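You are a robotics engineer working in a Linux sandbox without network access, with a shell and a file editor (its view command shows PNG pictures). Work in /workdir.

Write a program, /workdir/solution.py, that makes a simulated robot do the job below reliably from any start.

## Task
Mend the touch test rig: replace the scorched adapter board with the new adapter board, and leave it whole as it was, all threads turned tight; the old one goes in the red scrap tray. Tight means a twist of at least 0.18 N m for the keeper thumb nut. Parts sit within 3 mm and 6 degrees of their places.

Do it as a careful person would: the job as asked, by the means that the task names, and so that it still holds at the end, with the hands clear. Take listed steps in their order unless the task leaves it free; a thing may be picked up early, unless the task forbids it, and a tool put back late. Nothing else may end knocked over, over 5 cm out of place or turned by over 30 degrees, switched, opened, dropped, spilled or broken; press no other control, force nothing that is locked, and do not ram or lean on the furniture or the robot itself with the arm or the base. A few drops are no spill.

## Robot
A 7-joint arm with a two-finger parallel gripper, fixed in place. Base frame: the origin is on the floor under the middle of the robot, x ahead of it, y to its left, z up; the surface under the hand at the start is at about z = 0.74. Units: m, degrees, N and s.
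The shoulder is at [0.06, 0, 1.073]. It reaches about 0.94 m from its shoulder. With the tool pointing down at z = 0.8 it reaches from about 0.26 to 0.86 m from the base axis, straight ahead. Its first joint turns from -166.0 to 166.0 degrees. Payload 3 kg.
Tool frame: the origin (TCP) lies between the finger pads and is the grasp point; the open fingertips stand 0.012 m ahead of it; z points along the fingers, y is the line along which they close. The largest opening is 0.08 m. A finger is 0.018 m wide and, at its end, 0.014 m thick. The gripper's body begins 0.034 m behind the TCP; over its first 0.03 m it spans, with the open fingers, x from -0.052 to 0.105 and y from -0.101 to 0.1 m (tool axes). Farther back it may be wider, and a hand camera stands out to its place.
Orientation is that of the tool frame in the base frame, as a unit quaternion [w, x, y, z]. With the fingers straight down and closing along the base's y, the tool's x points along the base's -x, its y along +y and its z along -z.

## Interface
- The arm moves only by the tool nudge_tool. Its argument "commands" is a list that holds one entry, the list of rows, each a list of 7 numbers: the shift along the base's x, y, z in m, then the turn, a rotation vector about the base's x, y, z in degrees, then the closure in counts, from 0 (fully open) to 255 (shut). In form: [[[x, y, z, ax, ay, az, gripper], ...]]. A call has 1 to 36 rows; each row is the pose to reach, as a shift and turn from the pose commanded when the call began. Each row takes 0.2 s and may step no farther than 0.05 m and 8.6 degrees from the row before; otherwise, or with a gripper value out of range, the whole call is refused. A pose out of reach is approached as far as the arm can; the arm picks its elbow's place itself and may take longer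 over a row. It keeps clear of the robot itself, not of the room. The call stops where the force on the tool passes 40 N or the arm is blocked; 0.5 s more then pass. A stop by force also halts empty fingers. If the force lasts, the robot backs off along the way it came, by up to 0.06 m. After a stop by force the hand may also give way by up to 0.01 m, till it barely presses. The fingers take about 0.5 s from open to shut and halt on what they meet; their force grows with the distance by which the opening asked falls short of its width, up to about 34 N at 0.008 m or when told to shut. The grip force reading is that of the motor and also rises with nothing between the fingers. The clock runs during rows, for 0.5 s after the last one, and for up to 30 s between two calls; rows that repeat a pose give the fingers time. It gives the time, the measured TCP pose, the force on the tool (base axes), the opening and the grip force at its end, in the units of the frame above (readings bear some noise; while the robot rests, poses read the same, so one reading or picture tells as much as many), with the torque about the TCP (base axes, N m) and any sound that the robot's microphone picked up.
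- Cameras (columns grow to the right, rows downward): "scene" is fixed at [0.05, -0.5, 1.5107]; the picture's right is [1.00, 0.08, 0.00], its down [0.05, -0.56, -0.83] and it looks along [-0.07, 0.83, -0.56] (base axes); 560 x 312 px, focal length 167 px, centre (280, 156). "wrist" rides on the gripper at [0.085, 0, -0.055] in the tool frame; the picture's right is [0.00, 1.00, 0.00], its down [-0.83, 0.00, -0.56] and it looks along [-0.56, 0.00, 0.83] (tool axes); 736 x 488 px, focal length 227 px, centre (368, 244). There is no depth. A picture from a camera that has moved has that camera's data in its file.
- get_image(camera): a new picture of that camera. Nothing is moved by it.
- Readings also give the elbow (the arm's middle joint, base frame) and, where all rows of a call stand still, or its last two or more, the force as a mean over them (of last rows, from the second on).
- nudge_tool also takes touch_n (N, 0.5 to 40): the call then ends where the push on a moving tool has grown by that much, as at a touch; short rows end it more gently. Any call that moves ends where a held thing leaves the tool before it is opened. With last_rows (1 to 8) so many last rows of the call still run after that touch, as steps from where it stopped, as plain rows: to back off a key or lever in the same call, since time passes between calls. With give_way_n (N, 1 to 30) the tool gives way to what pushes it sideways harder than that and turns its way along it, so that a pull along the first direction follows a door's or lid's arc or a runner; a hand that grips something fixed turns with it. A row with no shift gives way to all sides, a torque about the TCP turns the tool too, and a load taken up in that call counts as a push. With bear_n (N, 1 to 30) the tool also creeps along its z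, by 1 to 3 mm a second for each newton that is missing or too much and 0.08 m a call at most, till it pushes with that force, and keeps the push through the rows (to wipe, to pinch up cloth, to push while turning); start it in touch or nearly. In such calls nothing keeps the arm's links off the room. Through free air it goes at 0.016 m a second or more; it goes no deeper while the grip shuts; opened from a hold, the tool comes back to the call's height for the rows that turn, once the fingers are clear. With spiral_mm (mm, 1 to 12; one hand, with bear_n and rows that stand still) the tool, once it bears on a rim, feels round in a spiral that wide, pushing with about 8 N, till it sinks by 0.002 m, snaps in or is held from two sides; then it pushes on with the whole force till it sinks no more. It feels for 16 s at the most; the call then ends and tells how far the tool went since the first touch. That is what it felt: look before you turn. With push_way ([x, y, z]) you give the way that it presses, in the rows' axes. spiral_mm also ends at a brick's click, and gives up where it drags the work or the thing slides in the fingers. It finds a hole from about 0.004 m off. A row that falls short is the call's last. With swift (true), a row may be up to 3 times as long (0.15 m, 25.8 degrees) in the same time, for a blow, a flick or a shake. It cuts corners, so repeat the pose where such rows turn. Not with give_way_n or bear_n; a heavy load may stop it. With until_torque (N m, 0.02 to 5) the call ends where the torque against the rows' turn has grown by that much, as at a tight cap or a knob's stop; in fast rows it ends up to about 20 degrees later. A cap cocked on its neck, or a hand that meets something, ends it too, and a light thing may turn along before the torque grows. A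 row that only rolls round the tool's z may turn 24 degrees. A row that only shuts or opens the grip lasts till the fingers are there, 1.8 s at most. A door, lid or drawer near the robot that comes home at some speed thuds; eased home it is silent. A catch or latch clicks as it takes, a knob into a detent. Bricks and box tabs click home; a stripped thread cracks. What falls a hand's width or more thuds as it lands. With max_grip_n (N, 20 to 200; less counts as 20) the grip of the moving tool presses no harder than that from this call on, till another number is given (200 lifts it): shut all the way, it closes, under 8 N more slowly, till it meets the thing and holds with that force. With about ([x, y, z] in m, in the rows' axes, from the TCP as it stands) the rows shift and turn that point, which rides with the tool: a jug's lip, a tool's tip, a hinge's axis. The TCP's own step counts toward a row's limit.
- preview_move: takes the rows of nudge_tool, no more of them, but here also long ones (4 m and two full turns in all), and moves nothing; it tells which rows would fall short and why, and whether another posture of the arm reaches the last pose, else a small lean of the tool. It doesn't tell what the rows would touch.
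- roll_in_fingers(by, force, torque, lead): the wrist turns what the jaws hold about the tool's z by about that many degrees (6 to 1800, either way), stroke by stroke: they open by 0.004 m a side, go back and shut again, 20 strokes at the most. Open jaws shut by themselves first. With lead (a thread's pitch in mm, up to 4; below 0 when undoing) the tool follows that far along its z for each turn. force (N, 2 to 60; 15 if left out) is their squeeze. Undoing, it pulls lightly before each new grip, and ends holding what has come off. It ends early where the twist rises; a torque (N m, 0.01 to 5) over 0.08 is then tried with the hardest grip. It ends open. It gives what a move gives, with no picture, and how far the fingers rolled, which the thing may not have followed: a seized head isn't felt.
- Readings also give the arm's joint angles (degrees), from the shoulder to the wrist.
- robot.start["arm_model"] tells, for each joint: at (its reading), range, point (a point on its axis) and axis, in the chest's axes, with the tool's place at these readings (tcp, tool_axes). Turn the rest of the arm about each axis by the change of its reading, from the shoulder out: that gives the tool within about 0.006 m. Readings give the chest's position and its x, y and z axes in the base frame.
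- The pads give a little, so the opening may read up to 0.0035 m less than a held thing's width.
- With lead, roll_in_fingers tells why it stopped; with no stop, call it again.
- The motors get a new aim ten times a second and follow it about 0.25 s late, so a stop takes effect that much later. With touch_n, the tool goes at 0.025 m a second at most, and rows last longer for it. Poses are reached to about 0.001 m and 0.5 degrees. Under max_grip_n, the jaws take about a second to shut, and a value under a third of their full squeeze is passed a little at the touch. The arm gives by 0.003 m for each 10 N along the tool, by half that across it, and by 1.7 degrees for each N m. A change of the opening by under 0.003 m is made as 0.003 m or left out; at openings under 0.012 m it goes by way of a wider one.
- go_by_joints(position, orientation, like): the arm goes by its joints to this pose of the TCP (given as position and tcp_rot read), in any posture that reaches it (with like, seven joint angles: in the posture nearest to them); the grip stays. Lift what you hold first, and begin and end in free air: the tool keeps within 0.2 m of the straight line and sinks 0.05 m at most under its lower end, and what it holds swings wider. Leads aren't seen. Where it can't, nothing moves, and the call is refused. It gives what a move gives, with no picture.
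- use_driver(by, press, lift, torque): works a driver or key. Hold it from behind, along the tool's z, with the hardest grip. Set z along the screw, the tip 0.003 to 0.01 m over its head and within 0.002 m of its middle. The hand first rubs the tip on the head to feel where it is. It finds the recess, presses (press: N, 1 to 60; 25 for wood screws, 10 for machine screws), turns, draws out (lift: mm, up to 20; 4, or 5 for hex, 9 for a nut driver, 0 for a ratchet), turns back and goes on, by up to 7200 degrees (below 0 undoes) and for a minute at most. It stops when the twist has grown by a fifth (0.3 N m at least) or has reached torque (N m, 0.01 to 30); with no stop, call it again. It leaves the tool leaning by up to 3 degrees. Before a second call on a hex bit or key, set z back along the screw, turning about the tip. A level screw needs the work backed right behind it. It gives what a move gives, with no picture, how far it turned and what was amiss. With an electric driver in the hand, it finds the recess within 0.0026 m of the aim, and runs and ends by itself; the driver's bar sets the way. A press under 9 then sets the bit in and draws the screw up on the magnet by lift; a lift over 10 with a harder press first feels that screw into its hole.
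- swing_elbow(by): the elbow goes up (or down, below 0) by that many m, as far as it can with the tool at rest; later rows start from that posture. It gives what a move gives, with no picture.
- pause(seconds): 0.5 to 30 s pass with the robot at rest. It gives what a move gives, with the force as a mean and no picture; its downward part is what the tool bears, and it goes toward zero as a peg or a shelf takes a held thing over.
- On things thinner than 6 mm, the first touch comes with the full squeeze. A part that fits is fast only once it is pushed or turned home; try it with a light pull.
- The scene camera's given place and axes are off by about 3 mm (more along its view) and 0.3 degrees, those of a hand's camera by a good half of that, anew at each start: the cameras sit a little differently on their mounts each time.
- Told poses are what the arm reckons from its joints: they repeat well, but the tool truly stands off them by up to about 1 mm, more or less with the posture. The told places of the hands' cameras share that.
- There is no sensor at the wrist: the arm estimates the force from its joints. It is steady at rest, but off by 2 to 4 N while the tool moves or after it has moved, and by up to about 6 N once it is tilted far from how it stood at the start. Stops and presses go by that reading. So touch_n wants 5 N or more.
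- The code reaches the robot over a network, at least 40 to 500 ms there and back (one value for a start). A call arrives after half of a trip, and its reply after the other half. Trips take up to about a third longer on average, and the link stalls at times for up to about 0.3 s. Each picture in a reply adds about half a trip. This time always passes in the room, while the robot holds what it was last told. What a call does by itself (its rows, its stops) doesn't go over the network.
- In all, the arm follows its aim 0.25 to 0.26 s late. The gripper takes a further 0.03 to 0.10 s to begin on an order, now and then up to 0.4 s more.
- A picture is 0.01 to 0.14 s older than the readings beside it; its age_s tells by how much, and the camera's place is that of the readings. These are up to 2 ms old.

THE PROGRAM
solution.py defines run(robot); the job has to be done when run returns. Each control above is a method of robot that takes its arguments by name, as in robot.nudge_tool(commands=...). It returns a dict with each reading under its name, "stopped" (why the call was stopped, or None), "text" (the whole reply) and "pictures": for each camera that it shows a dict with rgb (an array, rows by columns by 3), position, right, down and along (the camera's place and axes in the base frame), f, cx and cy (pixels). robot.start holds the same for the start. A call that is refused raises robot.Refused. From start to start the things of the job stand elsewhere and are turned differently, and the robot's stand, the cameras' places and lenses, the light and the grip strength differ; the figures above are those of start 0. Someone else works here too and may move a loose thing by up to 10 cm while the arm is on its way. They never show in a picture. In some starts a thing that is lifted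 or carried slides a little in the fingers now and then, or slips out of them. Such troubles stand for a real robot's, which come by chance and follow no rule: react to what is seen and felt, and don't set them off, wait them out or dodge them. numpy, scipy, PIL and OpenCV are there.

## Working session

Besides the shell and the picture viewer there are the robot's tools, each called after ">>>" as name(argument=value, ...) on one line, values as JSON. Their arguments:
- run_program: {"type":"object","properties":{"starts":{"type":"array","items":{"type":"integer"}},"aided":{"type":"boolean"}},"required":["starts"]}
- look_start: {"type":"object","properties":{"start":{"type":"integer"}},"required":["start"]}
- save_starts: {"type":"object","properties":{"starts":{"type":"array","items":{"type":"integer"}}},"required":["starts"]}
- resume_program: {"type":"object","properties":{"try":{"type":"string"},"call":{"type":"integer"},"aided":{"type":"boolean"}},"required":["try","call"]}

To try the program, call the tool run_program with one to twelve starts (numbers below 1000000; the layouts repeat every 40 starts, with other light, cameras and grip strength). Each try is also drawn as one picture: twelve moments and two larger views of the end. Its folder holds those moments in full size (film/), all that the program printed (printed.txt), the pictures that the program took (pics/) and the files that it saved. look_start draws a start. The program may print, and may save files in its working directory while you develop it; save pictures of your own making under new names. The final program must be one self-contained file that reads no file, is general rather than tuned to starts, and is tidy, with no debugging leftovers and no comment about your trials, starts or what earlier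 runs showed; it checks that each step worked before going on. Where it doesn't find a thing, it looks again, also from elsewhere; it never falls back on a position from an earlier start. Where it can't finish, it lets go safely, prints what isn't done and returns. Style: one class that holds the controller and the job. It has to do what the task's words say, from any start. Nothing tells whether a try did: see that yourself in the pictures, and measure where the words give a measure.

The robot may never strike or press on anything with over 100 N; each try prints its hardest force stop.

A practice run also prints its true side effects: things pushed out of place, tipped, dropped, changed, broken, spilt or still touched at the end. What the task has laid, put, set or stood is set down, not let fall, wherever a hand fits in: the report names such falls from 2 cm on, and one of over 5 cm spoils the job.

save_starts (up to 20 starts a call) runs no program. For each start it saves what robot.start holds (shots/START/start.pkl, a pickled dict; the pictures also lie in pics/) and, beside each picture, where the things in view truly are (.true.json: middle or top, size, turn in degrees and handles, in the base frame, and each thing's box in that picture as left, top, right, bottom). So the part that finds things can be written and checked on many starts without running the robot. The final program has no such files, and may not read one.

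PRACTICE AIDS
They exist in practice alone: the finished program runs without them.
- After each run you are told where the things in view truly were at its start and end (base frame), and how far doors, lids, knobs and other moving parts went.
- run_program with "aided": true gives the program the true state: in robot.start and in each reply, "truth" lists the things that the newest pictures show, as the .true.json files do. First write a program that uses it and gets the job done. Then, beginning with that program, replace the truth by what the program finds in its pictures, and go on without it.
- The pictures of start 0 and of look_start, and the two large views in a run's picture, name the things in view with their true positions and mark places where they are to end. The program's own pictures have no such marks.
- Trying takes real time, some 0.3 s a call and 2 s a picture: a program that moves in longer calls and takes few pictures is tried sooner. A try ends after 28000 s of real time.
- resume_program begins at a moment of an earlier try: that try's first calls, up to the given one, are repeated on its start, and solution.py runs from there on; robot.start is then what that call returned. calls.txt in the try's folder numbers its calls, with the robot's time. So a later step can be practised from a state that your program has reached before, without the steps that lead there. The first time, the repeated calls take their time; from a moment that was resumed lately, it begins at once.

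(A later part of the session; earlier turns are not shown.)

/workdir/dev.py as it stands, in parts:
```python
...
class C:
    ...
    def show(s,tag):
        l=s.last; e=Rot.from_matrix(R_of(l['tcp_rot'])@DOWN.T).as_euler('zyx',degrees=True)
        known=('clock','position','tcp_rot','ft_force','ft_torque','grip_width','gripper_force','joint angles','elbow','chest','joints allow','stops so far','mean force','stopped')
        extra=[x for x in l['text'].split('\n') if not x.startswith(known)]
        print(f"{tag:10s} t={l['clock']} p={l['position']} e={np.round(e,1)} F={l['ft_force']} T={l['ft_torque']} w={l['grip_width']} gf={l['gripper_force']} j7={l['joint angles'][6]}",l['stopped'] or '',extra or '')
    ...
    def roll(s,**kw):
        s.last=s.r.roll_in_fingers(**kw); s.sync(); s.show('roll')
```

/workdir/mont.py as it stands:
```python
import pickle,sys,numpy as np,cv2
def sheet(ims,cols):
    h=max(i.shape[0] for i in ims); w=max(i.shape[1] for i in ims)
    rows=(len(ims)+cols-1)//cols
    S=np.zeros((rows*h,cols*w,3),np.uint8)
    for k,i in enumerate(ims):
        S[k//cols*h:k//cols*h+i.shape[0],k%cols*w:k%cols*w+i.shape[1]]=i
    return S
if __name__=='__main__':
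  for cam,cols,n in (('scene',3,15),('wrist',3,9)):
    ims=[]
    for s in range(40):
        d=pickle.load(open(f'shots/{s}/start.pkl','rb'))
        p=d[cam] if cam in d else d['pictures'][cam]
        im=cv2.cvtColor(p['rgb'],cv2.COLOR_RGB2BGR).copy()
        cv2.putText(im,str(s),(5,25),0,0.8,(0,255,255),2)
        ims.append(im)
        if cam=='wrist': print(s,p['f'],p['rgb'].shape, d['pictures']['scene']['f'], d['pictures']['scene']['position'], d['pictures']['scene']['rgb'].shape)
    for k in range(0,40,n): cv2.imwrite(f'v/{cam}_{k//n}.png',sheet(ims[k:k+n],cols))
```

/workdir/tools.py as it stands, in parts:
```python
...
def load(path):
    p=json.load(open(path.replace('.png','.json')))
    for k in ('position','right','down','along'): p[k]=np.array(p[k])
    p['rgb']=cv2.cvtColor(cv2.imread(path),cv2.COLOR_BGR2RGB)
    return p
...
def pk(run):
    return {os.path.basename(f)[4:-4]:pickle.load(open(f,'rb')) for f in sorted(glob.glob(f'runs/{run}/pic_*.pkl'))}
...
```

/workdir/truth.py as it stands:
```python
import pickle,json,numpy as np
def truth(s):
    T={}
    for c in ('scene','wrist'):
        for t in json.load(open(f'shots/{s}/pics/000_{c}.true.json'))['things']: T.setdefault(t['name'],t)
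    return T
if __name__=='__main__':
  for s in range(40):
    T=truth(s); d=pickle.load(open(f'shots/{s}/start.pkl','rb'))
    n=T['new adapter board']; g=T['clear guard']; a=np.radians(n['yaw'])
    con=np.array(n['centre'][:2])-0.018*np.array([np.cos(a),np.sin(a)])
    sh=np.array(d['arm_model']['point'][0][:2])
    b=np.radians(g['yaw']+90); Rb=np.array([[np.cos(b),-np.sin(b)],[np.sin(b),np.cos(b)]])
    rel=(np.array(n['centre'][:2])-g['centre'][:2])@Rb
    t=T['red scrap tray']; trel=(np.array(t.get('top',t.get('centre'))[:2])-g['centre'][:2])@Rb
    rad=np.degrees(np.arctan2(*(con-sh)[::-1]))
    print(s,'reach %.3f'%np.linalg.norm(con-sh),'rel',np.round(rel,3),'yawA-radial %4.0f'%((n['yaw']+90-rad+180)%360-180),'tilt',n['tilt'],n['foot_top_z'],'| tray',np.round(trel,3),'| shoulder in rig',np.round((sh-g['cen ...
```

View /workdir/v/a.png

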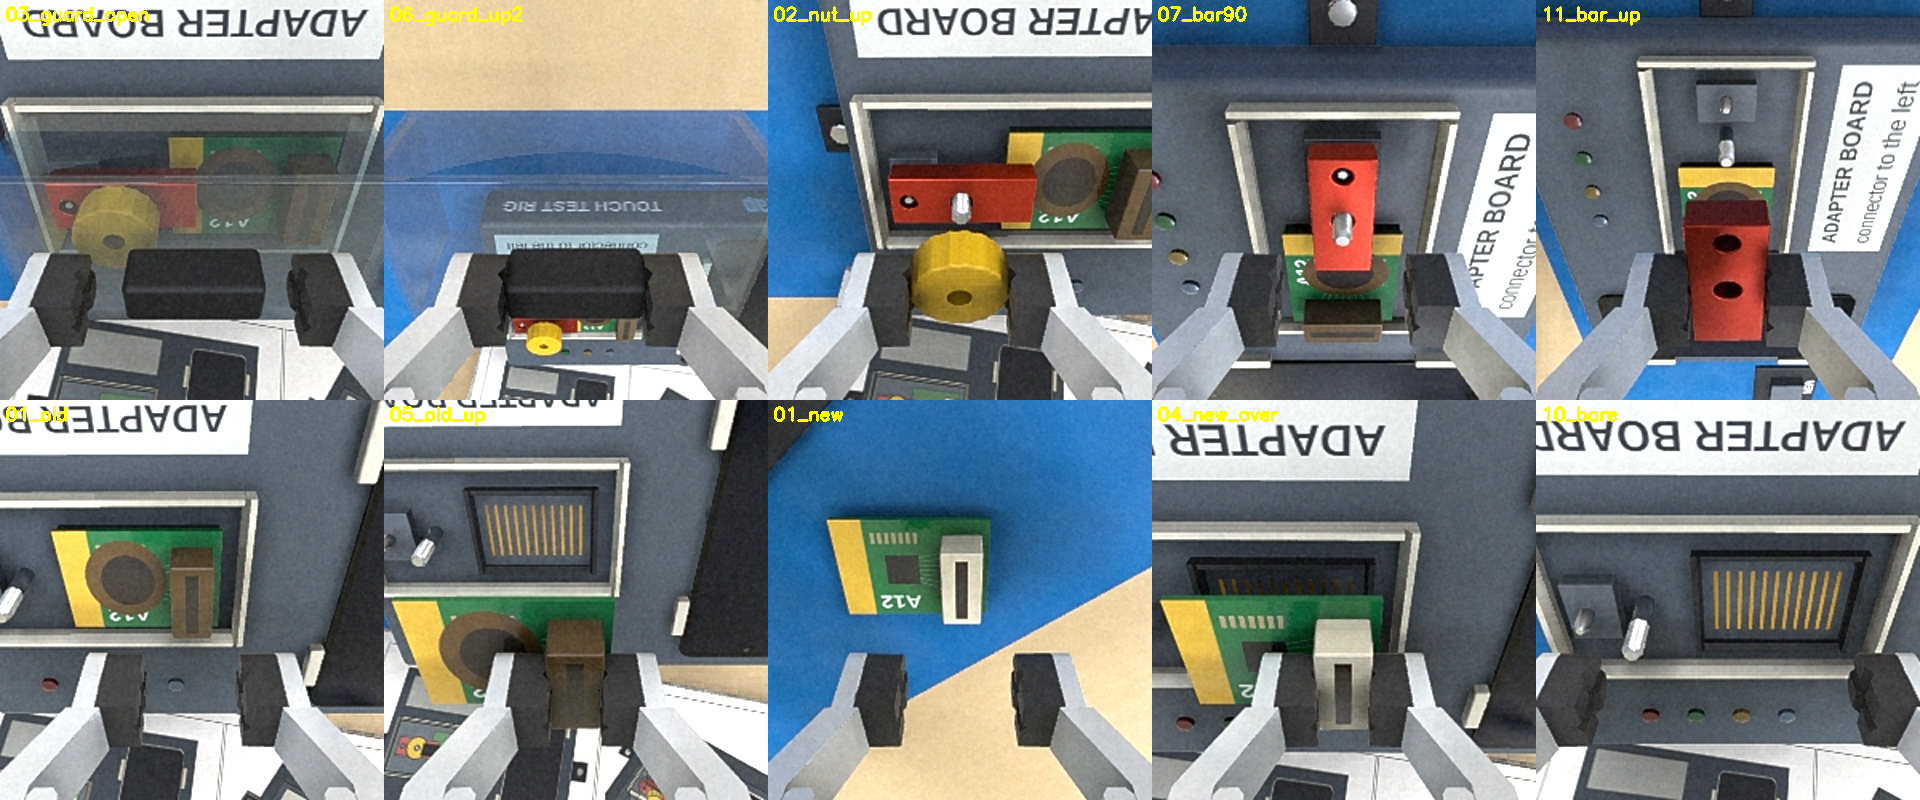

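```bash
cd /workdir; mkdir -p src; cat > src/a_geometry.py <<'E'
# ---------------------------------------------------------------- geometry

def frame(position=(0, 0, 0), yaw=0.0, pitch=0.0, roll=0.0):
    """A 4x4 pose from a place and turns (degrees) about z, then the new y, then the new x."""
    pose = np.eye(4)
    pose[:3, :3] = Rotation.from_euler("ZYX", [yaw, pitch, roll], degrees=True).as_matrix()
    pose[:3, 3] = position
    return pose


def twist(change):
    """A small motion as a pose: a shift in mm and a rotation vector in degrees."""
    pose = np.eye(4)
    pose[:3, :3] = Rotation.from_rotvec(change[3:6], degrees=True).as_matrix()
    pose[:3, 3] = np.asarray(change[:3]) / 1000
    return pose


def apply(pose, points):
    return np.asarray(points, float) @ pose[:3, :3].T + pose[:3, 3]


def shifted(pose, dx=0.0, dy=0.0, dz=0.0):
    """The pose moved along the base's axes."""
    return frame((dx, dy, dz)) @ pose


def yaw_of(pose):
    """The heading of a pose, taken from its y axis, which a tool and a part have in common."""
    return np.degrees(np.arctan2(-pose[0, 1], pose[1, 1]))


def tilt_of(pose):
    return np.degrees(np.arccos(np.clip(pose[2, 2], -1, 1)))


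def gap(a, b):
    """The distance (m) and the angle (degrees) between two poses."""
    turn = Rotation.from_matrix(a[:3, :3].T @ b[:3, :3]).magnitude()
    return norm(a[:3, 3] - b[:3, 3]), np.degrees(turn)


def wrap(angle, period=360.0):
    return (angle + period / 2) % period - period / 2


def box(x0, x1, y0, y1, z0, z1):
    """The corners of a box whose bounds are given in mm."""
    return np.array([(x, y, z) for x in (x0, x1) for y in (y0, y1) for z in (z0, z1)]) / 1000


def disc(x, y, radius, z0, z1):
    """The corners of an upright cylinder whose measures are given in mm."""
    angles = np.linspace(0, 2 * np.pi, 24, endpoint=False)
    return np.array([(x + radius * np.cos(a), y + radius * np.sin(a), z) for a in angles for z in (z0, z1)]) / 1000

E
cat > src/c_vision.py <<'E'
# ---------------------------------------------------------------- vision

def ramp(value, low, high):
    return np.clip((value - low) / (high - low), 0, 1)


def make_shot(picture, mount, white, tool=None, width=0.0):
    """A picture with its camera's corrected pose, colour maps and the pixels that the hand leaves free."""
    told = np.eye(4)
    axes = np.column_stack([picture["right"], picture["down"], picture["along"]])
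    told[:3, :3] = Rotation.from_matrix(axes).as_matrix()
    told[:3, 3] = picture["position"]
    image = cv2.GaussianBlur(np.asarray(picture["rgb"], np.float32), (0, 0), 0.7) / np.float32(white)
    r, g, b = cv2.split(image + 0.01)
    high, low = np.maximum(np.maximum(r, g), b), np.minimum(np.minimum(r, g), b)
    colours = {
        "blue": ramp(b / r, 1.7, 2.2) * ramp(b / g, 1.15, 1.3) * ramp(b, 0.12, 0.2),
        "green": ramp(g / r, 1.2, 1.45) * ramp(g / b, 1.05, 1.25) * ramp(g, 0.1, 0.16),
        "yellow": ramp(b / g, 0.62, 0.48) * ramp(g / r, 0.56, 0.68) * ramp(g / r, 1.15, 1.0) * ramp(r, 0.18, 0.26),
        "red": ramp(g / r, 0.56, 0.42) * ramp(b / g, 0.55, 0.7) * ramp(r, 0.14, 0.22),
        "brown": ramp(g / r, 0.95, 0.88) * ramp(g / r, 0.55, 0.65) * ramp(r, 0.85, 0.7) * ramp(b / g, 0.45, 0.55),
        "white": ramp(low / high, 0.66, 0.78) * ramp(low, 0.48, 0.62),
        "black": ramp(high, 0.36, 0.26) * ramp(low / high, 0.5, 0.65),
    }
    shot = SimpleNamespace(image=image, colours=colours, told=told, camera=told @ mount, tool=tool, f=picture["f"],
                           centre=np.array([picture["cx"], picture["cy"]]) - 0.5, free=np.ones(r.shape, np.uint8))
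    if tool is not None:
        half = 500 * width
        finger = np.vstack([box(-9.5, 9.5, half + 0.5, half + 17, -14, 12.5), box(-12, 12, half + 10, half + 50, -40, -30)])
        for solid in (finger, finger * (1, -1, 1), box(-50, 33, -100, 100, -40, -33)):
            fill(shot.free, project(shot, apply(inv(shot.camera) @ tool, solid)), 0)
    return shot


def project(shot, points):
    """Pixels of points that are given in the camera's frame."""
    return shot.centre + shot.f * points[..., :2] / np.maximum(points[..., 2:], 0.005)


def on_level(shot, pixels, height):
    """Where the rays through these pixels meet a level plane; NaN where they don't."""
    flat = (np.asarray(pixels, float) - shot.centre) / shot.f
    rays = np.concatenate([flat, np.ones_like(flat[..., :1])], -1) @ shot.camera[:3, :3].T
    down = np.where(rays[..., 2:] < -0.05, rays[..., 2:], np.nan)
    return shot.camera[:3, 3] + rays * (height - shot.camera[2, 3]) / down


def sample(image, pixels):
    pixels = np.asarray(pixels, np.float32)
    return cv2.remap(image, pixels[..., 0], pixels[..., 1], cv2.INTER_LINEAR)


def fill(image, pixels, value):
    hull = cv2.convexHull(np.clip(np.round(pixels * 16), -1e5, 1e5).astype(np.int32))
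    cv2.fillConvexPoly(image, hull, value, cv2.LINE_8, 4)


def render(part, shot, view):
    """Which solid of the part each pixel shows (0 for none), with the part's pose in the camera's frame."""
    eye = inv(view)[2, 3]
    drawn = np.zeros(shot.free.shape, np.uint8)
    order = sorted(range(len(part.solids)), key=lambda i: np.sign(eye) * part.solids[i][1][:, 2].mean())
    for i in order:
        fill(drawn, project(shot, apply(view, part.solids[i][1])), i + 1)
    return drawn


def agreement(part, shot, pose):
    """How well the part, drawn at this pose, covers its colours in the picture: from 0 to 1."""
    view = inv(shot.camera) @ pose
    drawn = render(part, shot, view)
    left, top, wide, high = cv2.boundingRect(drawn)
    if wide == 0 or view[2, 3] < 0.03:
        return 0.0
    margin = 2 + max(wide, high) // 8
    window = np.s_[max(top - margin, 0):top + high + margin, max(left - margin, 0):left + wide + margin]
    drawn, free = drawn[window], shot.free[window] > 0
    if (free & (drawn > 0)).sum() < 0.3 * (drawn > 0).sum():
        return 0.0
    names = np.array([""] + [colour for colour, _ in part.solids])
    common = either = 0.0
    for colour in set(names[1:]):
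        model, seen = (names == colour)[drawn] & free, shot.colours[colour][window] * free
        if colour not in part.colours:
            seen = seen * model
        common += seen[model].sum()
        either += model.sum() + seen[~model].sum()
    return common / max(either, 1.0)


def find_edges(part, shot, view, reach):
    """Match points on the outlines of the part's solids with colour edges at most `reach` pixels off."""
    drawn = render(part, shot, view)
    steps = np.arange(-reach - 2, reach + 2.1, 0.5)
    found, sought = [], 0
    for number, (colour, corners) in enumerate(part.solids, 1):
        pixels = project(shot, apply(view, corners))
        hull = cv2.convexHull(pixels.astype(np.float32), returnPoints=False).ravel()
        points, normals = [], []
        for i, j in zip(hull, np.roll(hull, -1)):
            along = pixels[j] - pixels[i]
            count = int(np.clip(np.round(norm(along) / 2), 1, 40))
            share = (np.arange(count) + 0.5) / count
            share = share[1:-1] if count > 4 else share
            points += [corners[i] + s * (corners[j] - corners[i]) for s in share]
            normals += [np.array([along[1], -along[0]]) / max(norm(along), 1e-9)] * len(share)
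        points, normals = np.array(points), np.array(normals)
        lines = project(shot, apply(view, points))[:, None] + steps[:, None] * normals[:, None]
        middle = len(steps) // 2
        shown = (sample(drawn, np.round(lines[:, [middle - 3]]))[:, 0] == number) \
            & (sample(shot.free, np.round(lines[:, middle - 4:middle + 5])).min(1) > 0)
        sought += shown.sum()
        profile, inside = sample(shot.image, lines), sample(shot.colours[colour], lines)
        slope = norm(profile[:, 2:] - profile[:, :-2], axis=2)[:, 2:-2]
        peak = (slope[:, 1:-1] >= slope[:, :-2]) & (slope[:, 1:-1] > slope[:, 2:])
        score = peak * np.sqrt(slope[:, 1:-1]) * (inside[:, :-8] - inside[:, 8:])
        score /= 1 + (steps[4:-4] / reach) ** 2
        for k in np.flatnonzero(shown & (score.max(1) > 0.04)):
            best = score[k].argmax()
            before, top, after = slope[k, best:best + 3]
            offset = 0.25 * (before - after) / (before - 2 * top + after)
            found.append([*points[k], *normals[k], normals[k] @ lines[k, best + 4] + offset])
    return np.array(found).reshape(-1, 6), sought


def align(part, shots, view_of, spread, reaches=(8, 5, 3, 2)):
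    """Fit parameters so that the part's outlines meet the pictures' edges.

    view_of(parameters, shot) is the part's pose in the camera's frame; spread holds how far each parameter
    may be from zero. Gives the parameters and the share of the outlines that was met.
    """
    spread = np.array(spread, float)
    loose = spread > 0

    def expand(values):
        parameters = np.zeros(len(spread))
        parameters[loose] = values
        return parameters

    def misses(values):
        return np.concatenate([
            (project(shot, apply(view_of(expand(values), shot), edges[:, :3])) * edges[:, 3:5]).sum(1) - edges[:, 5]
            for shot, (edges, _) in zip(shots, matches)])

    def residuals(values):
        return np.concatenate([weights * misses(values), values / spread[loose]])

    values = np.zeros(loose.sum())
    for reach in reaches:
        matches = [find_edges(part, shot, view_of(expand(values), shot), reach) for shot in shots]
        if sum(len(edges) for edges, _ in matches) < 12:
            return expand(values), 0.0
        for _ in range(4):
            weights = 1 / np.sqrt(1 + (4 * misses(values) / reach) ** 2)
            now = residuals(values)
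            slopes = np.column_stack([(residuals(values + 0.01 * unit) - now) / 0.01 for unit in np.eye(len(values))])
            values = values - np.linalg.lstsq(slopes, now, rcond=None)[0]
    return expand(values), (np.abs(misses(values)) < 1).sum() / max(sum(count for _, count in matches), 1)

E
cat > vis.py <<'E'
import numpy as np, cv2, pickle
from types import SimpleNamespace
from numpy.linalg import inv, norm
from scipy.spatial.transform import Rotation
exec(open('/workdir/src/a_geometry.py').read()); exec(open('/workdir/src/c_vision.py').read())
from tools import pk, sheet
def tool_of(l):
    T=np.eye(4); q=l['tcp_rot']; T[:3,:3]=Rotation.from_quat([*q[1:],q[0]]).as_matrix(); T[:3,3]=l['position']; return T
def shot_of(d,mount=np.eye(4),white=(165,168,172)):
    return make_shot(d['pic'],mount,white,tool_of(d['last']),d['last']['grip_width'])
def show(part,shot,pose,z=4,half=60,label='',gain=200):
    view=inv(shot.camera)@pose
    c=project(shot,apply(view,np.vstack([s[1] for s in part.solids]).mean(0))).round().astype(int)
    M=np.float32([[z,0,-(c[0]-half)*z+(z-1)/2],[0,z,-(c[1]-half)*z+(z-1)/2]])
    im=np.clip(cv2.warpAffine(shot.image*(0.6+0.4*shot.free[...,None]).astype(np.float32),M,(2*half*z,2*half*z),flags=cv2.INTER_CUBIC)[...,::-1]*gain,0,255).astype(np.uint8).copy()
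    for col,s in part.solids:
        p=(project(shot,apply(view,s))-c+half)*z+(z-1)/2
        cv2.polylines(im,[cv2.convexHull(np.round(p*16).astype(np.int32))],True,(255,0,255),1,cv2.LINE_AA,4)
    cv2.putText(im,label,(4,16),0,0.5,(0,255,255),1)
    return im
E
cat > t3.py <<'E'
from vis import *
from truth import truth
import time
def label(a,b): return SimpleNamespace(solids=[('white',box(-a/2,a/2,-b/2,b/2,0,0.1))],colours=('white',))
for s in (1,3,4,5,6,7,17,23,24,30,36,38):
    a=pk(f'014_start{s}'); g=truth(s)['clear guard']
    rig=frame((*g['centre'][:2],0.776),g['yaw']+90); L0=rig@frame((-0.068,0.002,0))
    shots=[shot_of(a[k]) for k in ('01_high','02_cal','03_cal','04_cal')]
    P=label(40,110)
    t=time.time()
    q,m=align(P,shots,lambda q,sh: inv(sh.told@twist(q[6:12]))@L0@twist(q[:6])@np.diag([1+q[12]/40,1+q[13]/110,1,1]),[10,10,0,0,0,5,2,2,3,.3,.3,.3,3,3],(10,6,3,2))
    print(s,np.round(q[[0,1,5]],2),np.round(q[6:12],2),np.round(q[12:],2),'%.2f'%m,'%.2fs'%(time.time()-t))
E
python t3.py
```

```text
1 [ 1.35 -1.39  0.29] [ 1.12 -0.99 -3.77  0.02 -0.05 -0.07] [0.8  1.41] 1.00 0.08s
3 [ 2.34 -1.5  -0.13] [ 0.45  0.11 -0.18 -0.14 -0.17  0.02] [0.3  0.65] 1.00 0.08s
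4 [ 1.5  -1.51 -0.07] [-0.75  0.1   3.71  0.2  -0.18 -0.02] [0.35 0.59] 1.00 0.07s
5 [ 1.6  -2.22  0.12] [ 1.66  1.02 -1.65  0.2  -0.09 -0.09] [0.59 1.02] 0.96 0.07s
6 [ 1.47 -1.61  0.22] [-0.92  0.05 -1.67 -0.05 -0.22 -0.04] [0.6  0.94] 1.00 0.07s
7 [ 0.62 -0.84  0.18] [-1.77 -0.19  1.29  0.08  0.13  0.11] [0.36 0.6 ] 0.99 0.07s
17 [ 1.14 -1.38  0.12] [ 2.01  1.02 -0.28  0.12 -0.01 -0.  ] [0.31 0.41] 0.96 0.07s
23 [ 1.73 -1.59 -0.01] [-0.72 -0.2  -1.1  -0.04  0.19 -0.17] [0.35 0.54] 1.00 0.07s
24 [ 2.03 -2.09  0.19] [-0.58 -0.41 -1.16  0.32 -0.21  0.21] [0.68 1.22] 1.00 0.08s
30 [ 1.64 -2.23 -0.12] [ 0.03 -1.6   2.27 -0.   -0.22  0.2 ] [0.7 1.4] 1.00 0.07s
36 [ 1.57 -2.24 -0.12] [ 0.89  1.69 -1.8   0.09 -0.18  0.12] [ 0.08 -0.09] 0.99 0.07s
38 [ 1.39 -2.44  0.09] [-0.84 -0.25  2.63 -0.16  0.17  0.04] [0.85 1.57] 1.00 0.07s
```

```bash
cd /workdir; sed -i 's/profile, inside = sample(shot.image, lines)/profile, inside = sample(shot.light, lines)/; s/shot = SimpleNamespace(image=image, colours/shot = SimpleNamespace(image=image, light=cv2.GaussianBlur((np.asarray(picture["rgb"], np.float32) \/ np.float32(white)) ** GAMMA, (0, 0), 0.7), colours/' src/c_vision.py
cat > t3.py <<'E'
import vis
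from vis import *
from truth import truth
def label(a,b): return SimpleNamespace(solids=[('white',box(-a/2,a/2,-b/2,b/2,0,0.1))],colours=('white',))
D={s:pk(f'014_start{s}') for s in (1,3,4,5,6,7,17,23,24,30,36,38)}
for G in (1,1.5,2.2):
  vis.GAMMA=G; Q=[]
  for s,a in D.items():
    g=truth(s)['clear guard']
    rig=frame((*g['centre'][:2],0.776),g['yaw']+90); L0=rig@frame((-0.068,0.002,0))
    shots=[shot_of(a[k]) for k in ('01_high','02_cal','03_cal','04_cal')]
    P=label(40,110)
    q,m=align(P,shots,lambda q,sh: inv(sh.told@twist(q[6:12]))@L0@twist(q[:6])@np.diag([1+q[12]/40,1+q[13]/110,1,1]),[10,10,0,0,0,5,2,2,3,.3,.3,.3,3,3],(10,6,3,2))
    Q.append(q[[0,1,5,6,7,8,9,10,11,12,13]])
  print(G,np.mean(Q,0).round(2),'\n  ',np.std(Q,0).round(2))
E
python t3.py
```

```text
1 [ 1.53 -1.75  0.06  0.05  0.03 -0.14  0.05 -0.07  0.03  0.5   0.86] 
   [0.41 0.46 0.14 1.12 0.85 2.1  0.14 0.15 0.11 0.23 0.47]
1.5 [ 1.58 -1.74  0.05  0.08 -0.01  0.03  0.04 -0.08  0.03  0.38  0.67] 
   [0.39 0.47 0.15 1.12 0.86 2.13 0.14 0.15 0.12 0.18 0.4 ]
2.2 [ 1.63 -1.73  0.03  0.1  -0.05  0.22  0.03 -0.09  0.05  0.24  0.46] 
   [0.38 0.47 0.15 1.11 0.86 2.15 0.15 0.14 0.12 0.18 0.46]
```

```bash
cd /workdir; python - <<'E'
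s=open('src/c_vision.py').read()
s=s.replace('sample(shot.light, lines)','sample(shot.image, lines)').replace('light=cv2.GaussianBlur((np.asarray(picture["rgb"], np.float32) / np.float32(white)) ** GAMMA, (0, 0), 0.7), ','')
open('src/c_vision.py','w').write(s)
E
cat > t4.py <<'E'
from vis import *
def part(solids,colours): return SimpleNamespace(solids=solids,colours=colours)
A=pk('005_start0'); B=pk('007_start0'); C=pk('008_start0'); D=pk('009_start0'); F=pk('012_start0')
LAB=part([('white',box(-20.2,20.2,-55.25,55.25,0,0.1))],('white',))
L0=frame((0.664-0.0665,0.085,0.776))
W=(180,183,187)
print(A['08_open']['pic']['rgb'][130:135,360:365].mean((0,1)))
ds=[A[k] for k in A if 'open' in k and k[:2] in('08','09','10','11')]+[C[k] for k in C if 'bare' in k]+[B[k] for k in ('04_bar','05_bar','06_bar','13_board','14_board','15_board')]
shots=[shot_of(d,white=W) for d in ds]
print([ (round(yaw_of(s.tool)),round(s.tool[2,3],3)) for s in shots])
q,m=align(LAB,shots,lambda q,sh: inv(sh.told@twist(q[6:12]))@L0@twist(q[:6]),[10,10,0,0,0,5,2,2,3,.3,.3,.3],(10,6,3,2))
print(q.round(2),m); M=twist(q[6:]); RIG=L0@twist(q[:6])@frame((0.0665,0,0))
pickle.dump((M,RIG,W),open('v/cal0.pkl','wb'))
for sh in shots:
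    q1,m=align(LAB,[sh],lambda q,sh: inv(sh.told@M)@RIG@frame((-0.0665,0,0))@twist(q),[5,5,0,0,0,5]); print(q1[[0,1,5]].round(2),round(m,2),end=' | ')
E
python t4.py
cat > t5.py <<'E'
from vis import *
from scipy.optimize import least_squares
def part(solids,colours): return SimpleNamespace(solids=solids,colours=colours)
A=pk('005_start0'); B=pk('007_start0'); C=pk('008_start0'); D=pk('009_start0'); F=pk('012_start0')
M,RIG,W=pickle.load(open('v/cal0.pkl','rb'))
def fitbox(name,col,b,pose,ds,shape=box,spread=(3,3,1.5,0,0,5,2,2,2)):
    sh=[shot_of(d,M,W) for d in ds]; P=part([(col,shape(*b))],(col,)); S=P.solids[0][1]; c=(S.max(0)+S.min(0))/2; e=(S.max(0)-S.min(0))*1000
    def T(q): return pose@frame(c)@twist(q)@np.diag([1+q[6]/e[0],1+q[7]/e[1],1+q[8]/e[2],1])@frame(-c)
    q,m=align(P,sh,lambda q,s: inv(s.camera)@T(q),spread,(6,4,3,2,2))
    print(name,'centre',(c*1000+q[:3]).round(2),'yaw %.2f'%q[5],'size',(e+q[6:]).round(2),'met %.2f'%m)
    return [show(P,s,T(q),z=3,half=52,label=name) for s in sh[:3]]
ims=[]
op=[A[k] for k in ('08_open','09_open','10_open','11_open','12_nut','13_nut_open')]
ims+=fitbox('nut','yellow',(0,-24,13,15,30),RIG,op,disc,(3,3,1.5,0,0,0,2,2,2))
ims+=fitbox('bar','red',(-10,10,-47.5,1.5,6,15),RIG,[B[k] for k in ('04_bar','06_bar','07_bar90','05_bar','08_bar_open')])
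ob=[B[k] for k in ('13_board','14_board','15_board','16_board')]+[C['01_old']]
ims+=fitbox('oldgold','yellow',(-22,22,-8,3,5.9,6),RIG,ob,spread=(3,3,1.5,0,0,5,2,2,0))
ims+=fitbox('oldpcb','green',(-22,22,3,48,4.4,6),RIG,ob,spread=(3,3,1.5,0,0,5,2,2,0))
ims+=fitbox('oldcon','brown',(-16,16,31,44.5,6,18),RIG,ob)
nb=[D[k] for k in ('06_new_in','07_new_in')]
ims+=fitbox('newcon','white',(-16,16,31,44.5,6,18),RIG,nb)
ims+=fitbox('handle','black',(-6,6,-18,18,37,51),RIG,[A[k] for k in ('01_far','02_guard','03_guard_open')]+[F['06_end']])
cv2.imwrite('v/a.png',sheet(ims,6))
E
python t5.py
```

```text
[201.24 205.96 205.72]
[(0, np.float64(0.87)), (0, np.float64(0.831)), (60, np.float64(0.83)), (-61, np.float64(0.831)), (-90, np.float64(0.815)), (-45, np.float64(0.815)), (0, np.float64(0.815)), (45, np.float64(0.815)), (90, np.float64(0.815)), (-60, np.float64(0.82)), (60, np.float64(0.82)), (0, np.float64(0.82)), (0, np.float64(0.82)), (60, np.float64(0.82)), (-60, np.float64(0.82))]
[-0.43  1.05  0.    0.    0.    0.14  0.26 -0.98  1.45 -0.22 -0.08  0.06] 0.9834749763928234
[-0.1   0.02 -0.05] 1.0 | [-0.07  0.    0.09] 1.0 | [-0.03 -0.04  0.03] 1.0 | [ 0.03 -0.04 -0.03] 1.0 | [ 0.02 -0.06  0.01] 1.0 | [ 0.01  0.07 -0.02] 1.0 | [ 0.22 -0.01  0.02] 1.0 | [ 0.11 -0.01  0.02] 1.0 | [-0.05  0.05 -0.02] 1.0 | [-0.04  0.3  -0.02] 1.0 | [-0.13  0.22  0.01] 1.0 | [ 0.18 -0.05  0.08] 1.0 | [-0.1  -0.16 -0.02] 1.0 | [-0.01 -0.03 -0.  ] 1.0 | [0.05 0.1  0.02] 1.0 | nut centre [ -0.3  -24.06  23.68] yaw 0.00 size [25.97 26.08 10.45] met 0.98
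bar centre [ -0.25 -23.48  10.34] yaw 0.09 size [19.83 48.9   8.72] met 0.85
oldgold centre [-0.24 -2.56  5.49] yaw 0.01 size [44.46 11.32  0.1 ] met 0.81
oldpcb centre [-0.16 25.74  4.99] yaw -0.06 size [43.99 44.61  1.6 ] met 0.60
oldcon centre [-0.16 38.09 11.49] yaw -0.06 size [32.   13.93 11.29] met 0.87
newcon centre [-0.47 38.35 11.91] yaw -0.21 size [31.3  13.97 11.6 ] met 0.86
handle centre [-0.79 -0.   44.46] yaw 0.03 size [13.01 35.1  12.53] met 0.82
```

View /workdir/v/a.png

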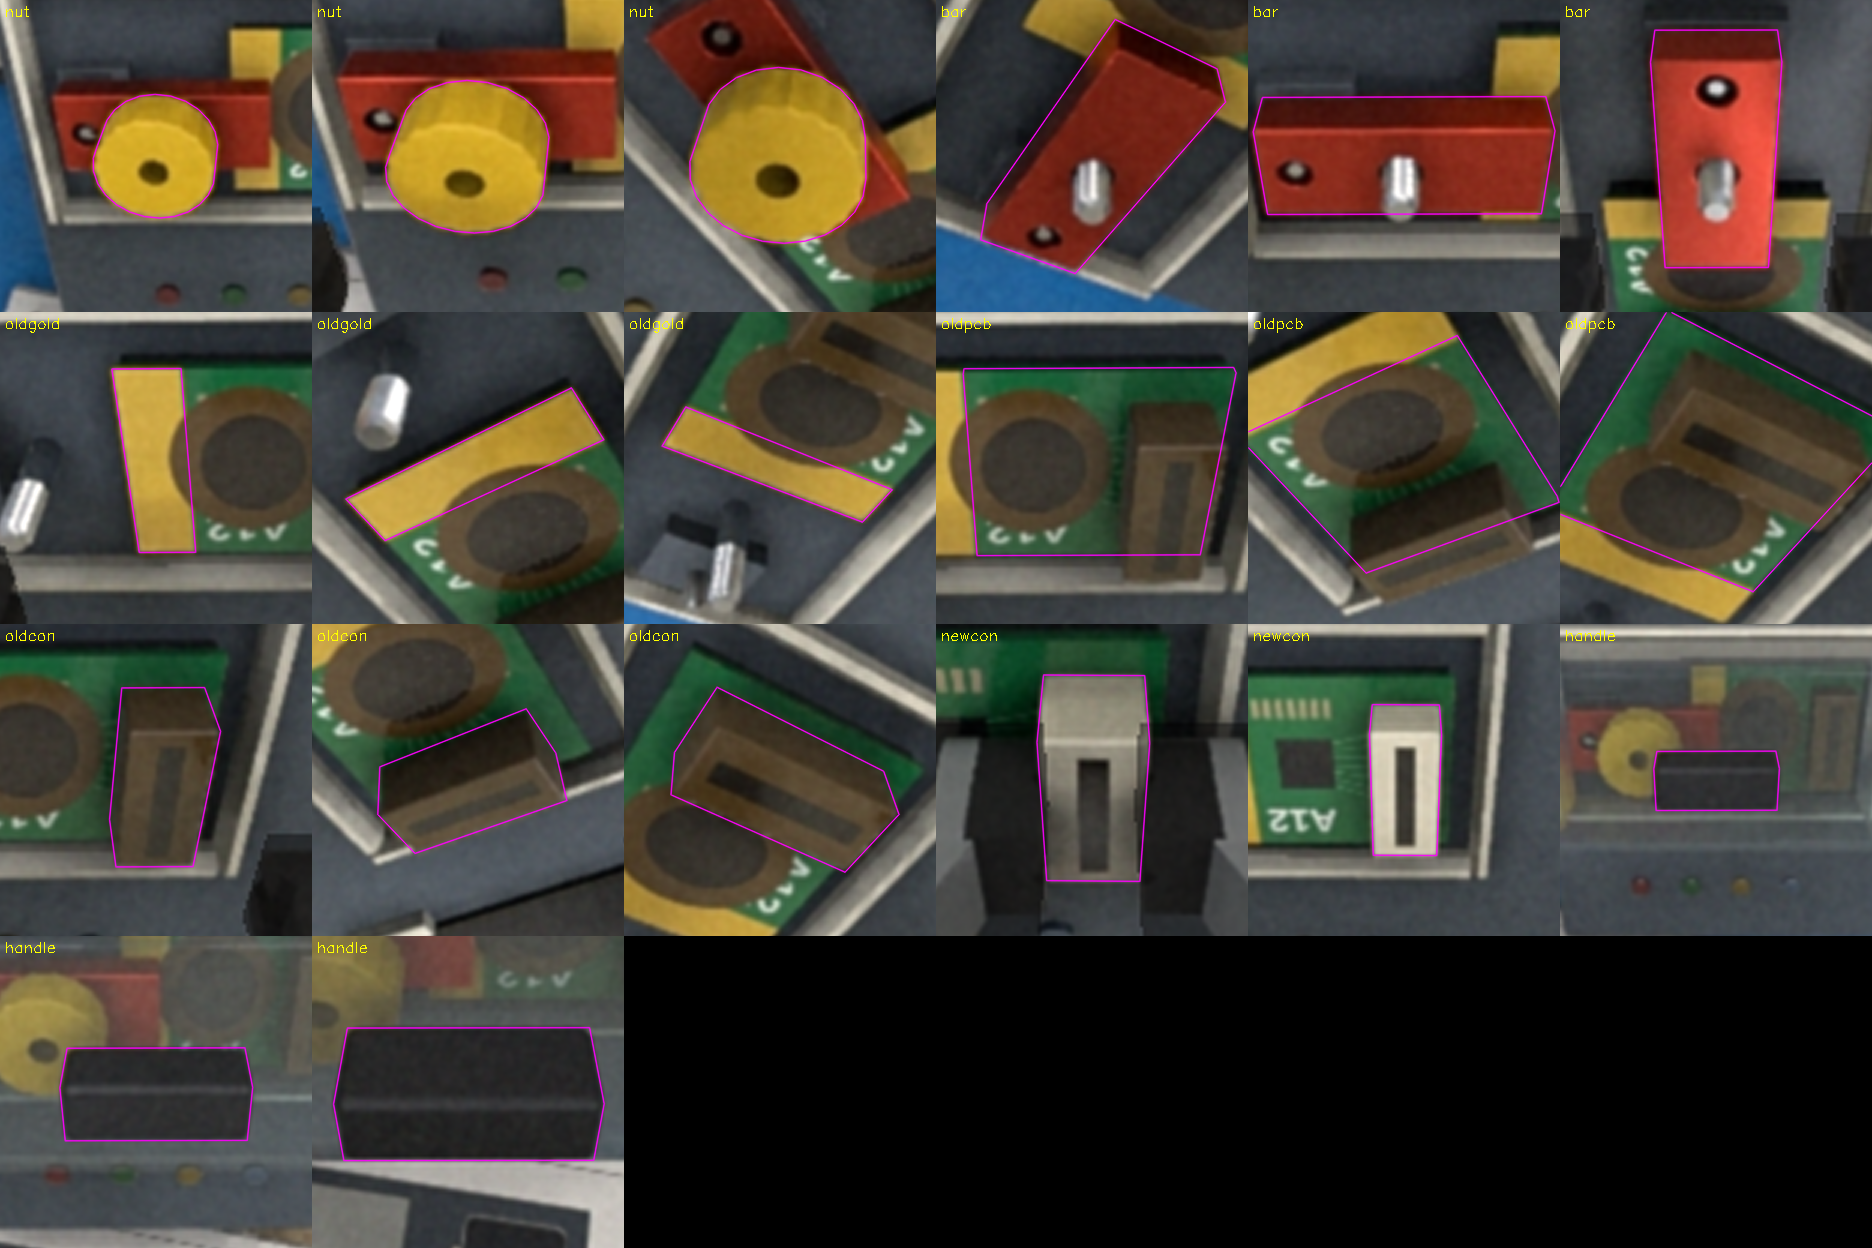

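```bash
cd /workdir; cat runs/011_start0/solution.py; grep -v "^ " runs/011_start0/printed.txt | cut -c1-190 | awk '{print}' | sed -n '1,12p'; echo ...; grep -v "^ " runs/011_start0/printed.txt | cut -c1-190 | tail -22; python - <<'E'
import pickle
d=pickle.load(open('shots/0/start.pkl','rb')); print(d['arm_model']); print([k for k in d])
E
```

```text
import sys; sys.path.insert(0,'/workdir')
from dev import *
def tr(r,key):
    for x in r['truth']:
        if key in x['name']: print('     ',{k:v for k,v in x.items() if k in('centre','yaw','tilt','foot_top_z')})
def turn(c,by,dz,step=20,tag='turn',**kw):
    n=int(np.ceil(abs(by)/step))
    c.rows([[0,0,dz*k/n,0,0,by*k/n,c.g] for k in range(1,n+1)],tag,**kw)
def run(robot):
    c=C(robot,255)
    for k in range(14):
        c.grip(0.036); c.move(c.p,ori(75)); c.grip(0)
        turn(c,-150,-0.0004,step=12,until_torque=0.4,tag='TIGHT'); st=c.last['stopped']; tr(c.pic(),'nut')
        if st: break
    c.grip(0.036); c.move(c.p,ori(45)); c.grip(0)
    for k in range(25):
        turn(c,-2,0,tag='inc'); 
        if k%3==0: tr(c.pic(),'nut')
grip       t=477.5 p=[0.6632, 0.0619, 0.8087] e=[-25.7   0.2   0.2] F=[-2.0, -1.2, 1.7] T=[0.32, -0.26, 0.01] w=0.0362 gf=0.1 j7=34.2  
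move       t=480.8 p=[0.6637, 0.0613, 0.8086] e=[74.9  0.2 -0.3] F=[-1.2, 0.2, -1.2] T=[0.12, 0.03, 0.07] w=0.0362 gf=0.0 j7=-53.9  
grip       t=482.0 p=[0.664, 0.0621, 0.8087] e=[75.   0.2 -0.3] F=[0.4, -0.5, -1.5] T=[0.2, -0.06, 0.03] w=0.0246 gf=34.1 j7=-54.0  
TIGHT      t=485.3 p=[0.6639, 0.0616, 0.8082] e=[-74.9  -0.1   0.1] F=[-0.2, -0.7, -0.7] T=[0.23, -0.09, 0.15] w=0.0246 gf=34.0 j7=76.9  
grip       t=486.9 p=[0.6638, 0.0627, 0.808] e=[-74.9   0.    0.2] F=[-0.9, -0.5, -0.1] T=[0.12, -0.24, -0.02] w=0.0357 gf=0.1 j7=77.1  
move       t=491.4 p=[0.6634, 0.0614, 0.8082] e=[75.3  0.  -0.2] F=[0.9, 0.7, -2.1] T=[0.07, 0.05, 0.03] w=0.0357 gf=0.0 j7=-54.6  
grip       t=492.6 p=[0.6639, 0.0619, 0.8084] e=[75.  -0.1 -0.1] F=[2.9, 0.7, -1.3] T=[0.09, 0.06, 0.03] w=0.0246 gf=33.8 j7=-54.4  
TIGHT      t=495.9 p=[0.6639, 0.0617, 0.8079] e=[-75.   -0.   -0.2] F=[0.5, -1.6, -1.6] T=[0.36, -0.05, 0.06] w=0.0246 gf=34.3 j7=77.0  
grip       t=497.3 p=[0.6638, 0.0617, 0.8079] e=[-74.8   0.1  -0.1] F=[0.2, -1.8, -1.8] T=[0.41, -0.06, 0.04] w=0.0355 gf=0.0 j7=76.9  
move       t=501.8 p=[0.6637, 0.0625, 0.8078] e=[75.3  0.  -0.2] F=[-0.7, -1.3, 1.2] T=[0.29, -0.11, -0.15] w=0.0355 gf=0.1 j7=-53.6  
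grip       t=503.1 p=[0.664, 0.0622, 0.808] e=[75.1  0.1 -0.2] F=[0.6, -1.7, 2.1] T=[0.25, 0.06, -0.09] w=0.0246 gf=34.1 j7=-53.7  
TIGHT      t=507.1 p=[0.6639, 0.0618, 0.8074] e=[-75.   -0.3   0.2] F=[1.8, 0.4, -1.7] T=[0.34, 0.2, 0.0] w=0.0246 gf=34.5 j7=76.4  
...
inc        t=559.8 p=[0.6642, 0.0619, 0.8055] e=[37.9  0.2 -0.1] F=[1.4, 1.0, -0.1] T=[0.03, -0.05, 0.31] w=0.0248 gf=33.9 j7=-21.4  
inc        t=560.9 p=[0.6642, 0.0619, 0.8055] e=[36.   0.2 -0.1] F=[-1.0, 0.3, -0.3] T=[0.09, -0.08, 0.33] w=0.0248 gf=34.4 j7=-19.7  
inc        t=561.8 p=[0.6642, 0.0619, 0.8055] e=[33.9  0.2 -0.1] F=[0.7, 1.0, -1.2] T=[-0.05, 0.16, 0.38] w=0.0248 gf=34.7 j7=-17.9  
inc        t=562.7 p=[0.6642, 0.0619, 0.8055] e=[31.8  0.1 -0. ] F=[2.2, 0.3, -1.5] T=[-0.02, 0.02, 0.33] w=0.0248 gf=34.1 j7=-16.0  
inc        t=563.8 p=[0.6642, 0.0619, 0.8055] e=[29.8  0.1 -0. ] F=[2.6, 0.3, -0.3] T=[0.02, 0.03, 0.49] w=0.0248 gf=34.3 j7=-14.3  
inc        t=564.7 p=[0.6642, 0.0619, 0.8055] e=[27.7  0.1 -0. ] F=[2.6, 0.2, -0.7] T=[0.25, 0.22, 0.36] w=0.0248 gf=34.1 j7=-12.5  
inc        t=565.6 p=[0.6642, 0.0619, 0.8055] e=[26.1  0.   0.1] F=[2.3, 0.4, -1.8] T=[0.13, 0.05, 0.37] w=0.0248 gf=34.2 j7=-11.1  
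inc        t=566.8 p=[0.6642, 0.0619, 0.8055] e=[23.9  0.  -0. ] F=[1.8, -0.3, -2.3] T=[0.16, 0.06, 0.34] w=0.025 gf=33.9 j7=-9.2  
inc        t=567.6 p=[0.6645, 0.0621, 0.8051] e=[21.9 -0.1 -0.1] F=[2.6, -0.5, -2.4] T=[0.13, 0.21, 0.48] w=0.025 gf=34.1 j7=-7.3  
inc        t=569.3 p=[0.6644, 0.062, 0.8052] e=[19.5 -0.  -0.1] F=[1.4, 1.4, -3.4] T=[-0.01, 0.23, 0.27] w=0.0251 gf=34.3 j7=-5.2  
inc        t=570.5 p=[0.6645, 0.062, 0.8053] e=[17.9 -0.1  0.1] F=[2.0, 0.4, -3.6] T=[0.14, 0.0, 0.46] w=0.0253 gf=34.5 j7=-4.1  
inc        t=571.3 p=[0.6644, 0.062, 0.8053] e=[15.5 -0.1  0. ] F=[2.9, 0.6, -4.0] T=[0.19, 0.13, 0.2] w=0.0253 gf=34.3 j7=-1.9  
inc        t=572.2 p=[0.6645, 0.062, 0.8053] e=[13.9 -0.2  0. ] F=[2.3, -0.7, -3.2] T=[0.06, 0.25, 0.28] w=0.0253 gf=34.0 j7=-0.5  
inc        t=573.4 p=[0.6645, 0.062, 0.8054] e=[11.9 -0.2 -0.1] F=[2.4, -0.9, -1.8] T=[0.27, 0.29, 0.2] w=0.0253 gf=33.8 j7=1.4  
inc        t=574.2 p=[0.6645, 0.0619, 0.8054] e=[ 9.9 -0.2 -0.1] F=[1.3, 0.8, -2.3] T=[0.0, 0.05, 0.27] w=0.0253 gf=34.2 j7=3.1  
inc        t=575.1 p=[0.6645, 0.0619, 0.8055] e=[ 7.8 -0.2 -0.1] F=[-0.7, 0.7, -1.0] T=[0.06, -0.04, -0.01] w=0.0253 gf=34.4 j7=5.0  
inc        t=576.4 p=[0.6646, 0.0619, 0.8056] e=[ 5.5 -0.2  0.4] F=[-0.2, 0.0, -1.8] T=[0.38, -0.14, 0.07] w=0.025 gf=33.7 j7=6.5  
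inc        t=577.3 p=[0.6644, 0.0618, 0.8057] e=[ 3.6 -0.2  0.4] F=[-1.8, -0.6, -0.9] T=[0.14, -0.16, -0.05] w=0.0248 gf=34.2 j7=8.1  
inc        t=578.1 p=[0.6645, 0.0618, 0.8059] e=[ 1.5 -0.3  0.1] F=[0.6, -0.3, -0.7] T=[0.32, -0.01, -0.03] w=0.0246 gf=33.6 j7=10.2  
inc        t=579.3 p=[0.6647, 0.0618, 0.806] e=[-0.3  0.2  0. ] F=[0.3, 0.0, 0.5] T=[0.08, 0.02, 0.15] w=0.0246 gf=33.7 j7=11.7  
inc        t=580.2 p=[0.6646, 0.0618, 0.806] e=[-2.3 -0.1 -0. ] F=[0.2, -0.5, -0.4] T=[0.21, -0.05, 0.3] w=0.0246 gf=33.1 j7=13.5  
inc        t=581.1 p=[0.6646, 0.0618, 0.8061] e=[-4.4 -0.1 -0.1] F=[-0.3, -1.1, -1.1] T=[0.27, -0.17, 0.37] w=0.0246 gf=33.6 j7=15.4  
{'at': [58.08, -3.5, 0.14, 123.05, -0.02, 60.47, 58.18], 'range': [[-164.0, 164.0], [-99.0, 99.0], [-164.0, 164.0], [6.0, 174.0], [-164.0, 164.0], [-33.0, 179.0], [-209.0, 119.0]], 'point': [[0.06, 0.0, 0.0], [0.06, 0.0, 0.0], [0.0498, -0.0164, 0.3154], [0.0932, 0.0536, 0.3204], [0.2905, 0.3722, 0.2028], [0.2905, 0.3722, 0.2028], [0.3369, 0.4469, 0.0958]], 'axis': [[0.0, 0.0, 1.0], [-0.8488, 0.5287, 0.0], [-0.0323, -0.0518, 0.9981], [-0.8501, 0.5267, -0.0001], [0.4582, 0.7395, -0.4932], [-0.8502, 0.5265, -0.0005], [0.0003, -0.0005, -1.0]], 'slides': [False, False, False, False, False, False, False], 'tcp': [0.3369, 0.4469, -0.0042], 'tool_axes': [[-1.0, -0.0009, -0.0003], [-0.0009, 1.0, -0.0005], [0.0003, -0.0005, -1.0]]}
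['stopped', 'text', 'clock', 'position', 'tcp_rot', 'ft_force', 'ft_torque', 'grip_width', 'gripper_force', 'joint angles', 'elbow', 'chest position', 'chest axes', 'pictures', 'arm_model']
```

```bash
cd /workdir; cat runs/012_start0/solution.py | tail -25;  grep -v "^ " runs/012_start0/printed.txt | cut -c1-170 | tail -14; sed -n 1,12p runs/005_start0/printed.txt | cut -c1-170 | grep -v "^ " | tail -6; grep -n "pop" runs/005_start0/printed.txt | cut -c1-220
```

```text
import sys; sys.path.insert(0,'/workdir')
from dev import *
def tr(r,key):
    for x in r['truth']:
        if key in x['name']: print('     ',{k:v for k,v in x.items() if k in('centre','yaw','tilt','foot_top_z')})
def run(robot):
    c=C(robot,255)
    c.grip(0.036); c.move(c.p,ori(45))
    c.roll(by=90,force=30,torque=0.3,lead=1.0); print(c.last['text'][-200:]); tr(c.pic(),'nut')
    c.roll(by=90,force=30,torque=1.0,lead=1.0); print(c.last['text'][-200:]); tr(c.pic(),'nut')
    c.g=counts(0.04)
    c.move([0.664,0.062,0.88]); c.grip(0.055); c.move([0.48,0.085,0.88],ori(0)); c.move([0.48,0.085,0.82]); c.move([0.48,0.085,0.791],step=0.004); c.grip(0)
    c.move([0.48,0.085,0.89]); c.move([0.664,0.086,0.89]); c.move([0.664,0.086,0.84],step=0.01); tr(c.pic('over'),'guard')
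    c.move([0.664,0.086,0.82],step=0.001,touch_n=6); tr(c.pic('touch'),'guard')
    for k in range(8):
        c.move(c.p+[0,0,-0.001],hold=2)
    tr(c.pic('in'),'guard')
    c.move(c.p+[0,0,0.006],hold=2)
    c.grip(0.055); c.move([0.664,0.086,0.88]); tr(c.pic('end'),'guard')
move       t=618.6 p=[0.664, 0.0861, 0.8903] e=[-0.5 -0.   0.2] F=[-0.3, -0.2, -1.2] T=[0.28, -0.05, -0.08] w=0.0354 gf=34.1 j7=8.1  
move       t=620.5 p=[0.6636, 0.0863, 0.8397] e=[-0.3 -0.   0.2] F=[-0.2, 1.9, -0.9] T=[-0.05, -0.1, 0.04] w=0.0354 gf=34.6 j7=8.0  
move       t=624.7 p=[0.6638, 0.0863, 0.8283] e=[-0.3 -0.   0.2] F=[-0.5, -1.1, 0.1] T=[0.22, -0.03, 0.05] w=0.0354 gf=33.5 j7=7.9 stopped in row 16: the force on the too
move       t=626.2 p=[0.6639, 0.0863, 0.8282] e=[-0.3 -0.   0.2] F=[-0.6, -1.3, 2.1] T=[0.27, -0.03, 0.06] w=0.0354 gf=33.5 j7=7.9  
move       t=627.5 p=[0.664, 0.0862, 0.8282] e=[-0.3 -0.   0.2] F=[-1.4, -1.4, 4.3] T=[0.26, 0.01, 0.05] w=0.0354 gf=32.8 j7=7.8  
move       t=628.8 p=[0.6641, 0.0862, 0.8281] e=[-0.3 -0.   0.2] F=[-2.2, -1.7, 6.2] T=[0.26, 0.04, 0.04] w=0.0354 gf=34.0 j7=7.8  
move       t=630.1 p=[0.6642, 0.0862, 0.8281] e=[-0.3 -0.   0.2] F=[-3.1, -1.8, 8.2] T=[0.25, 0.07, 0.05] w=0.0354 gf=33.5 j7=7.8  
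move       t=631.4 p=[0.6641, 0.0861, 0.8281] e=[-0.3 -0.1  0.2] F=[-1.4, -1.7, 9.6] T=[0.26, 0.08, 0.05] w=0.0354 gf=34.1 j7=7.8  
move       t=632.6 p=[0.6643, 0.0861, 0.8281] e=[-0.3 -0.   0.3] F=[-4.7, -2.1, 12.2] T=[0.29, 0.11, 0.17] w=0.0354 gf=33.9 j7=7.7  
move       t=633.9 p=[0.6642, 0.0861, 0.828] e=[-0.3 -0.   0.3] F=[-3.1, -1.9, 13.6] T=[0.27, 0.11, 0.15] w=0.0354 gf=33.8 j7=7.8  
move       t=635.2 p=[0.6643, 0.0861, 0.828] e=[-0.2 -0.1  0.3] F=[-3.7, -2.0, 15.5] T=[0.3, 0.12, 0.18] w=0.0354 gf=33.9 j7=7.7  
move       t=636.8 p=[0.6639, 0.0861, 0.8282] e=[-0.5 -0.   0.3] F=[-0.9, -1.5, 4.3] T=[0.43, 0.05, 0.11] w=0.0354 gf=34.2 j7=7.8  
grip       t=638.9 p=[0.6638, 0.0862, 0.8282] e=[-0.5 -0.   0.2] F=[-0.2, -1.7, 0.2] T=[0.33, 0.05, 0.09] w=0.0554 gf=0.1 j7=7.9  
move       t=640.1 p=[0.6638, 0.0862, 0.8802] e=[-0.5 -0.   0.2] F=[-0.8, -0.3, -0.7] T=[0.23, -0.13, 0.02] w=0.0554 gf=0.1 j7=8.0  
move       t=5.2 p=[0.6646, 0.0852, 0.8708] e=[ 0.  0. -0.] F=[-1.6, 0.9, 2.2] T=[0.1, -0.18, -0.02] w=0.08 gf=0.1 j7=-1.2  
grip       t=6.7 p=[0.6642, 0.0853, 0.8705] e=[ 0.1  0.  -0. ] F=[-1.7, 1.0, 1.8] T=[0.07, -0.2, -0.05] w=0.055 gf=0.1 j7=-1.2  ['mean force: [-1.69, 0.99, 1.86]']
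move       t=9.1 p=[0.6642, 0.085, 0.8268] e=[ 0.1  0.  -0. ] F=[0.6, 0.4, -0.1] T=[0.2, 0.01, -0.08] w=0.055 gf=0.0 j7=-2.6  
grip       t=10.7 p=[0.664, 0.0859, 0.8268] e=[ 0.1  0.  -0. ] F=[0.3, 3.0, 0.0] T=[0.23, -0.09, -0.11] w=0.0354 gf=34.5 j7=-2.6  ['mean force: [0.38, 2.09, -0.04]']
move       t=12.6 p=[0.664, 0.0848, 0.8346] e=[ 0.1  0.  -0. ] F=[1.1, 1.3, -2.0] T=[-0.14, 0.12, -0.08] w=0.0354 gf=33.9 j7=-2.4  ['heard: pop']
move       t=14.5 p=[0.6635, 0.0848, 0.8897] e=[ 0.1  0.  -0. ] F=[0.1, 0.3, -1.9] T=[0.11, 0.08, -0.14] w=0.0354 gf=34.4 j7=-0.3  
6:move       t=12.6 p=[0.664, 0.0848, 0.8346] e=[ 0.1  0.  -0. ] F=[1.1, 1.3, -2.0] T=[-0.14, 0.12, -0.08] w=0.0354 gf=33.9 j7=-2.4  ['heard: pop']
```

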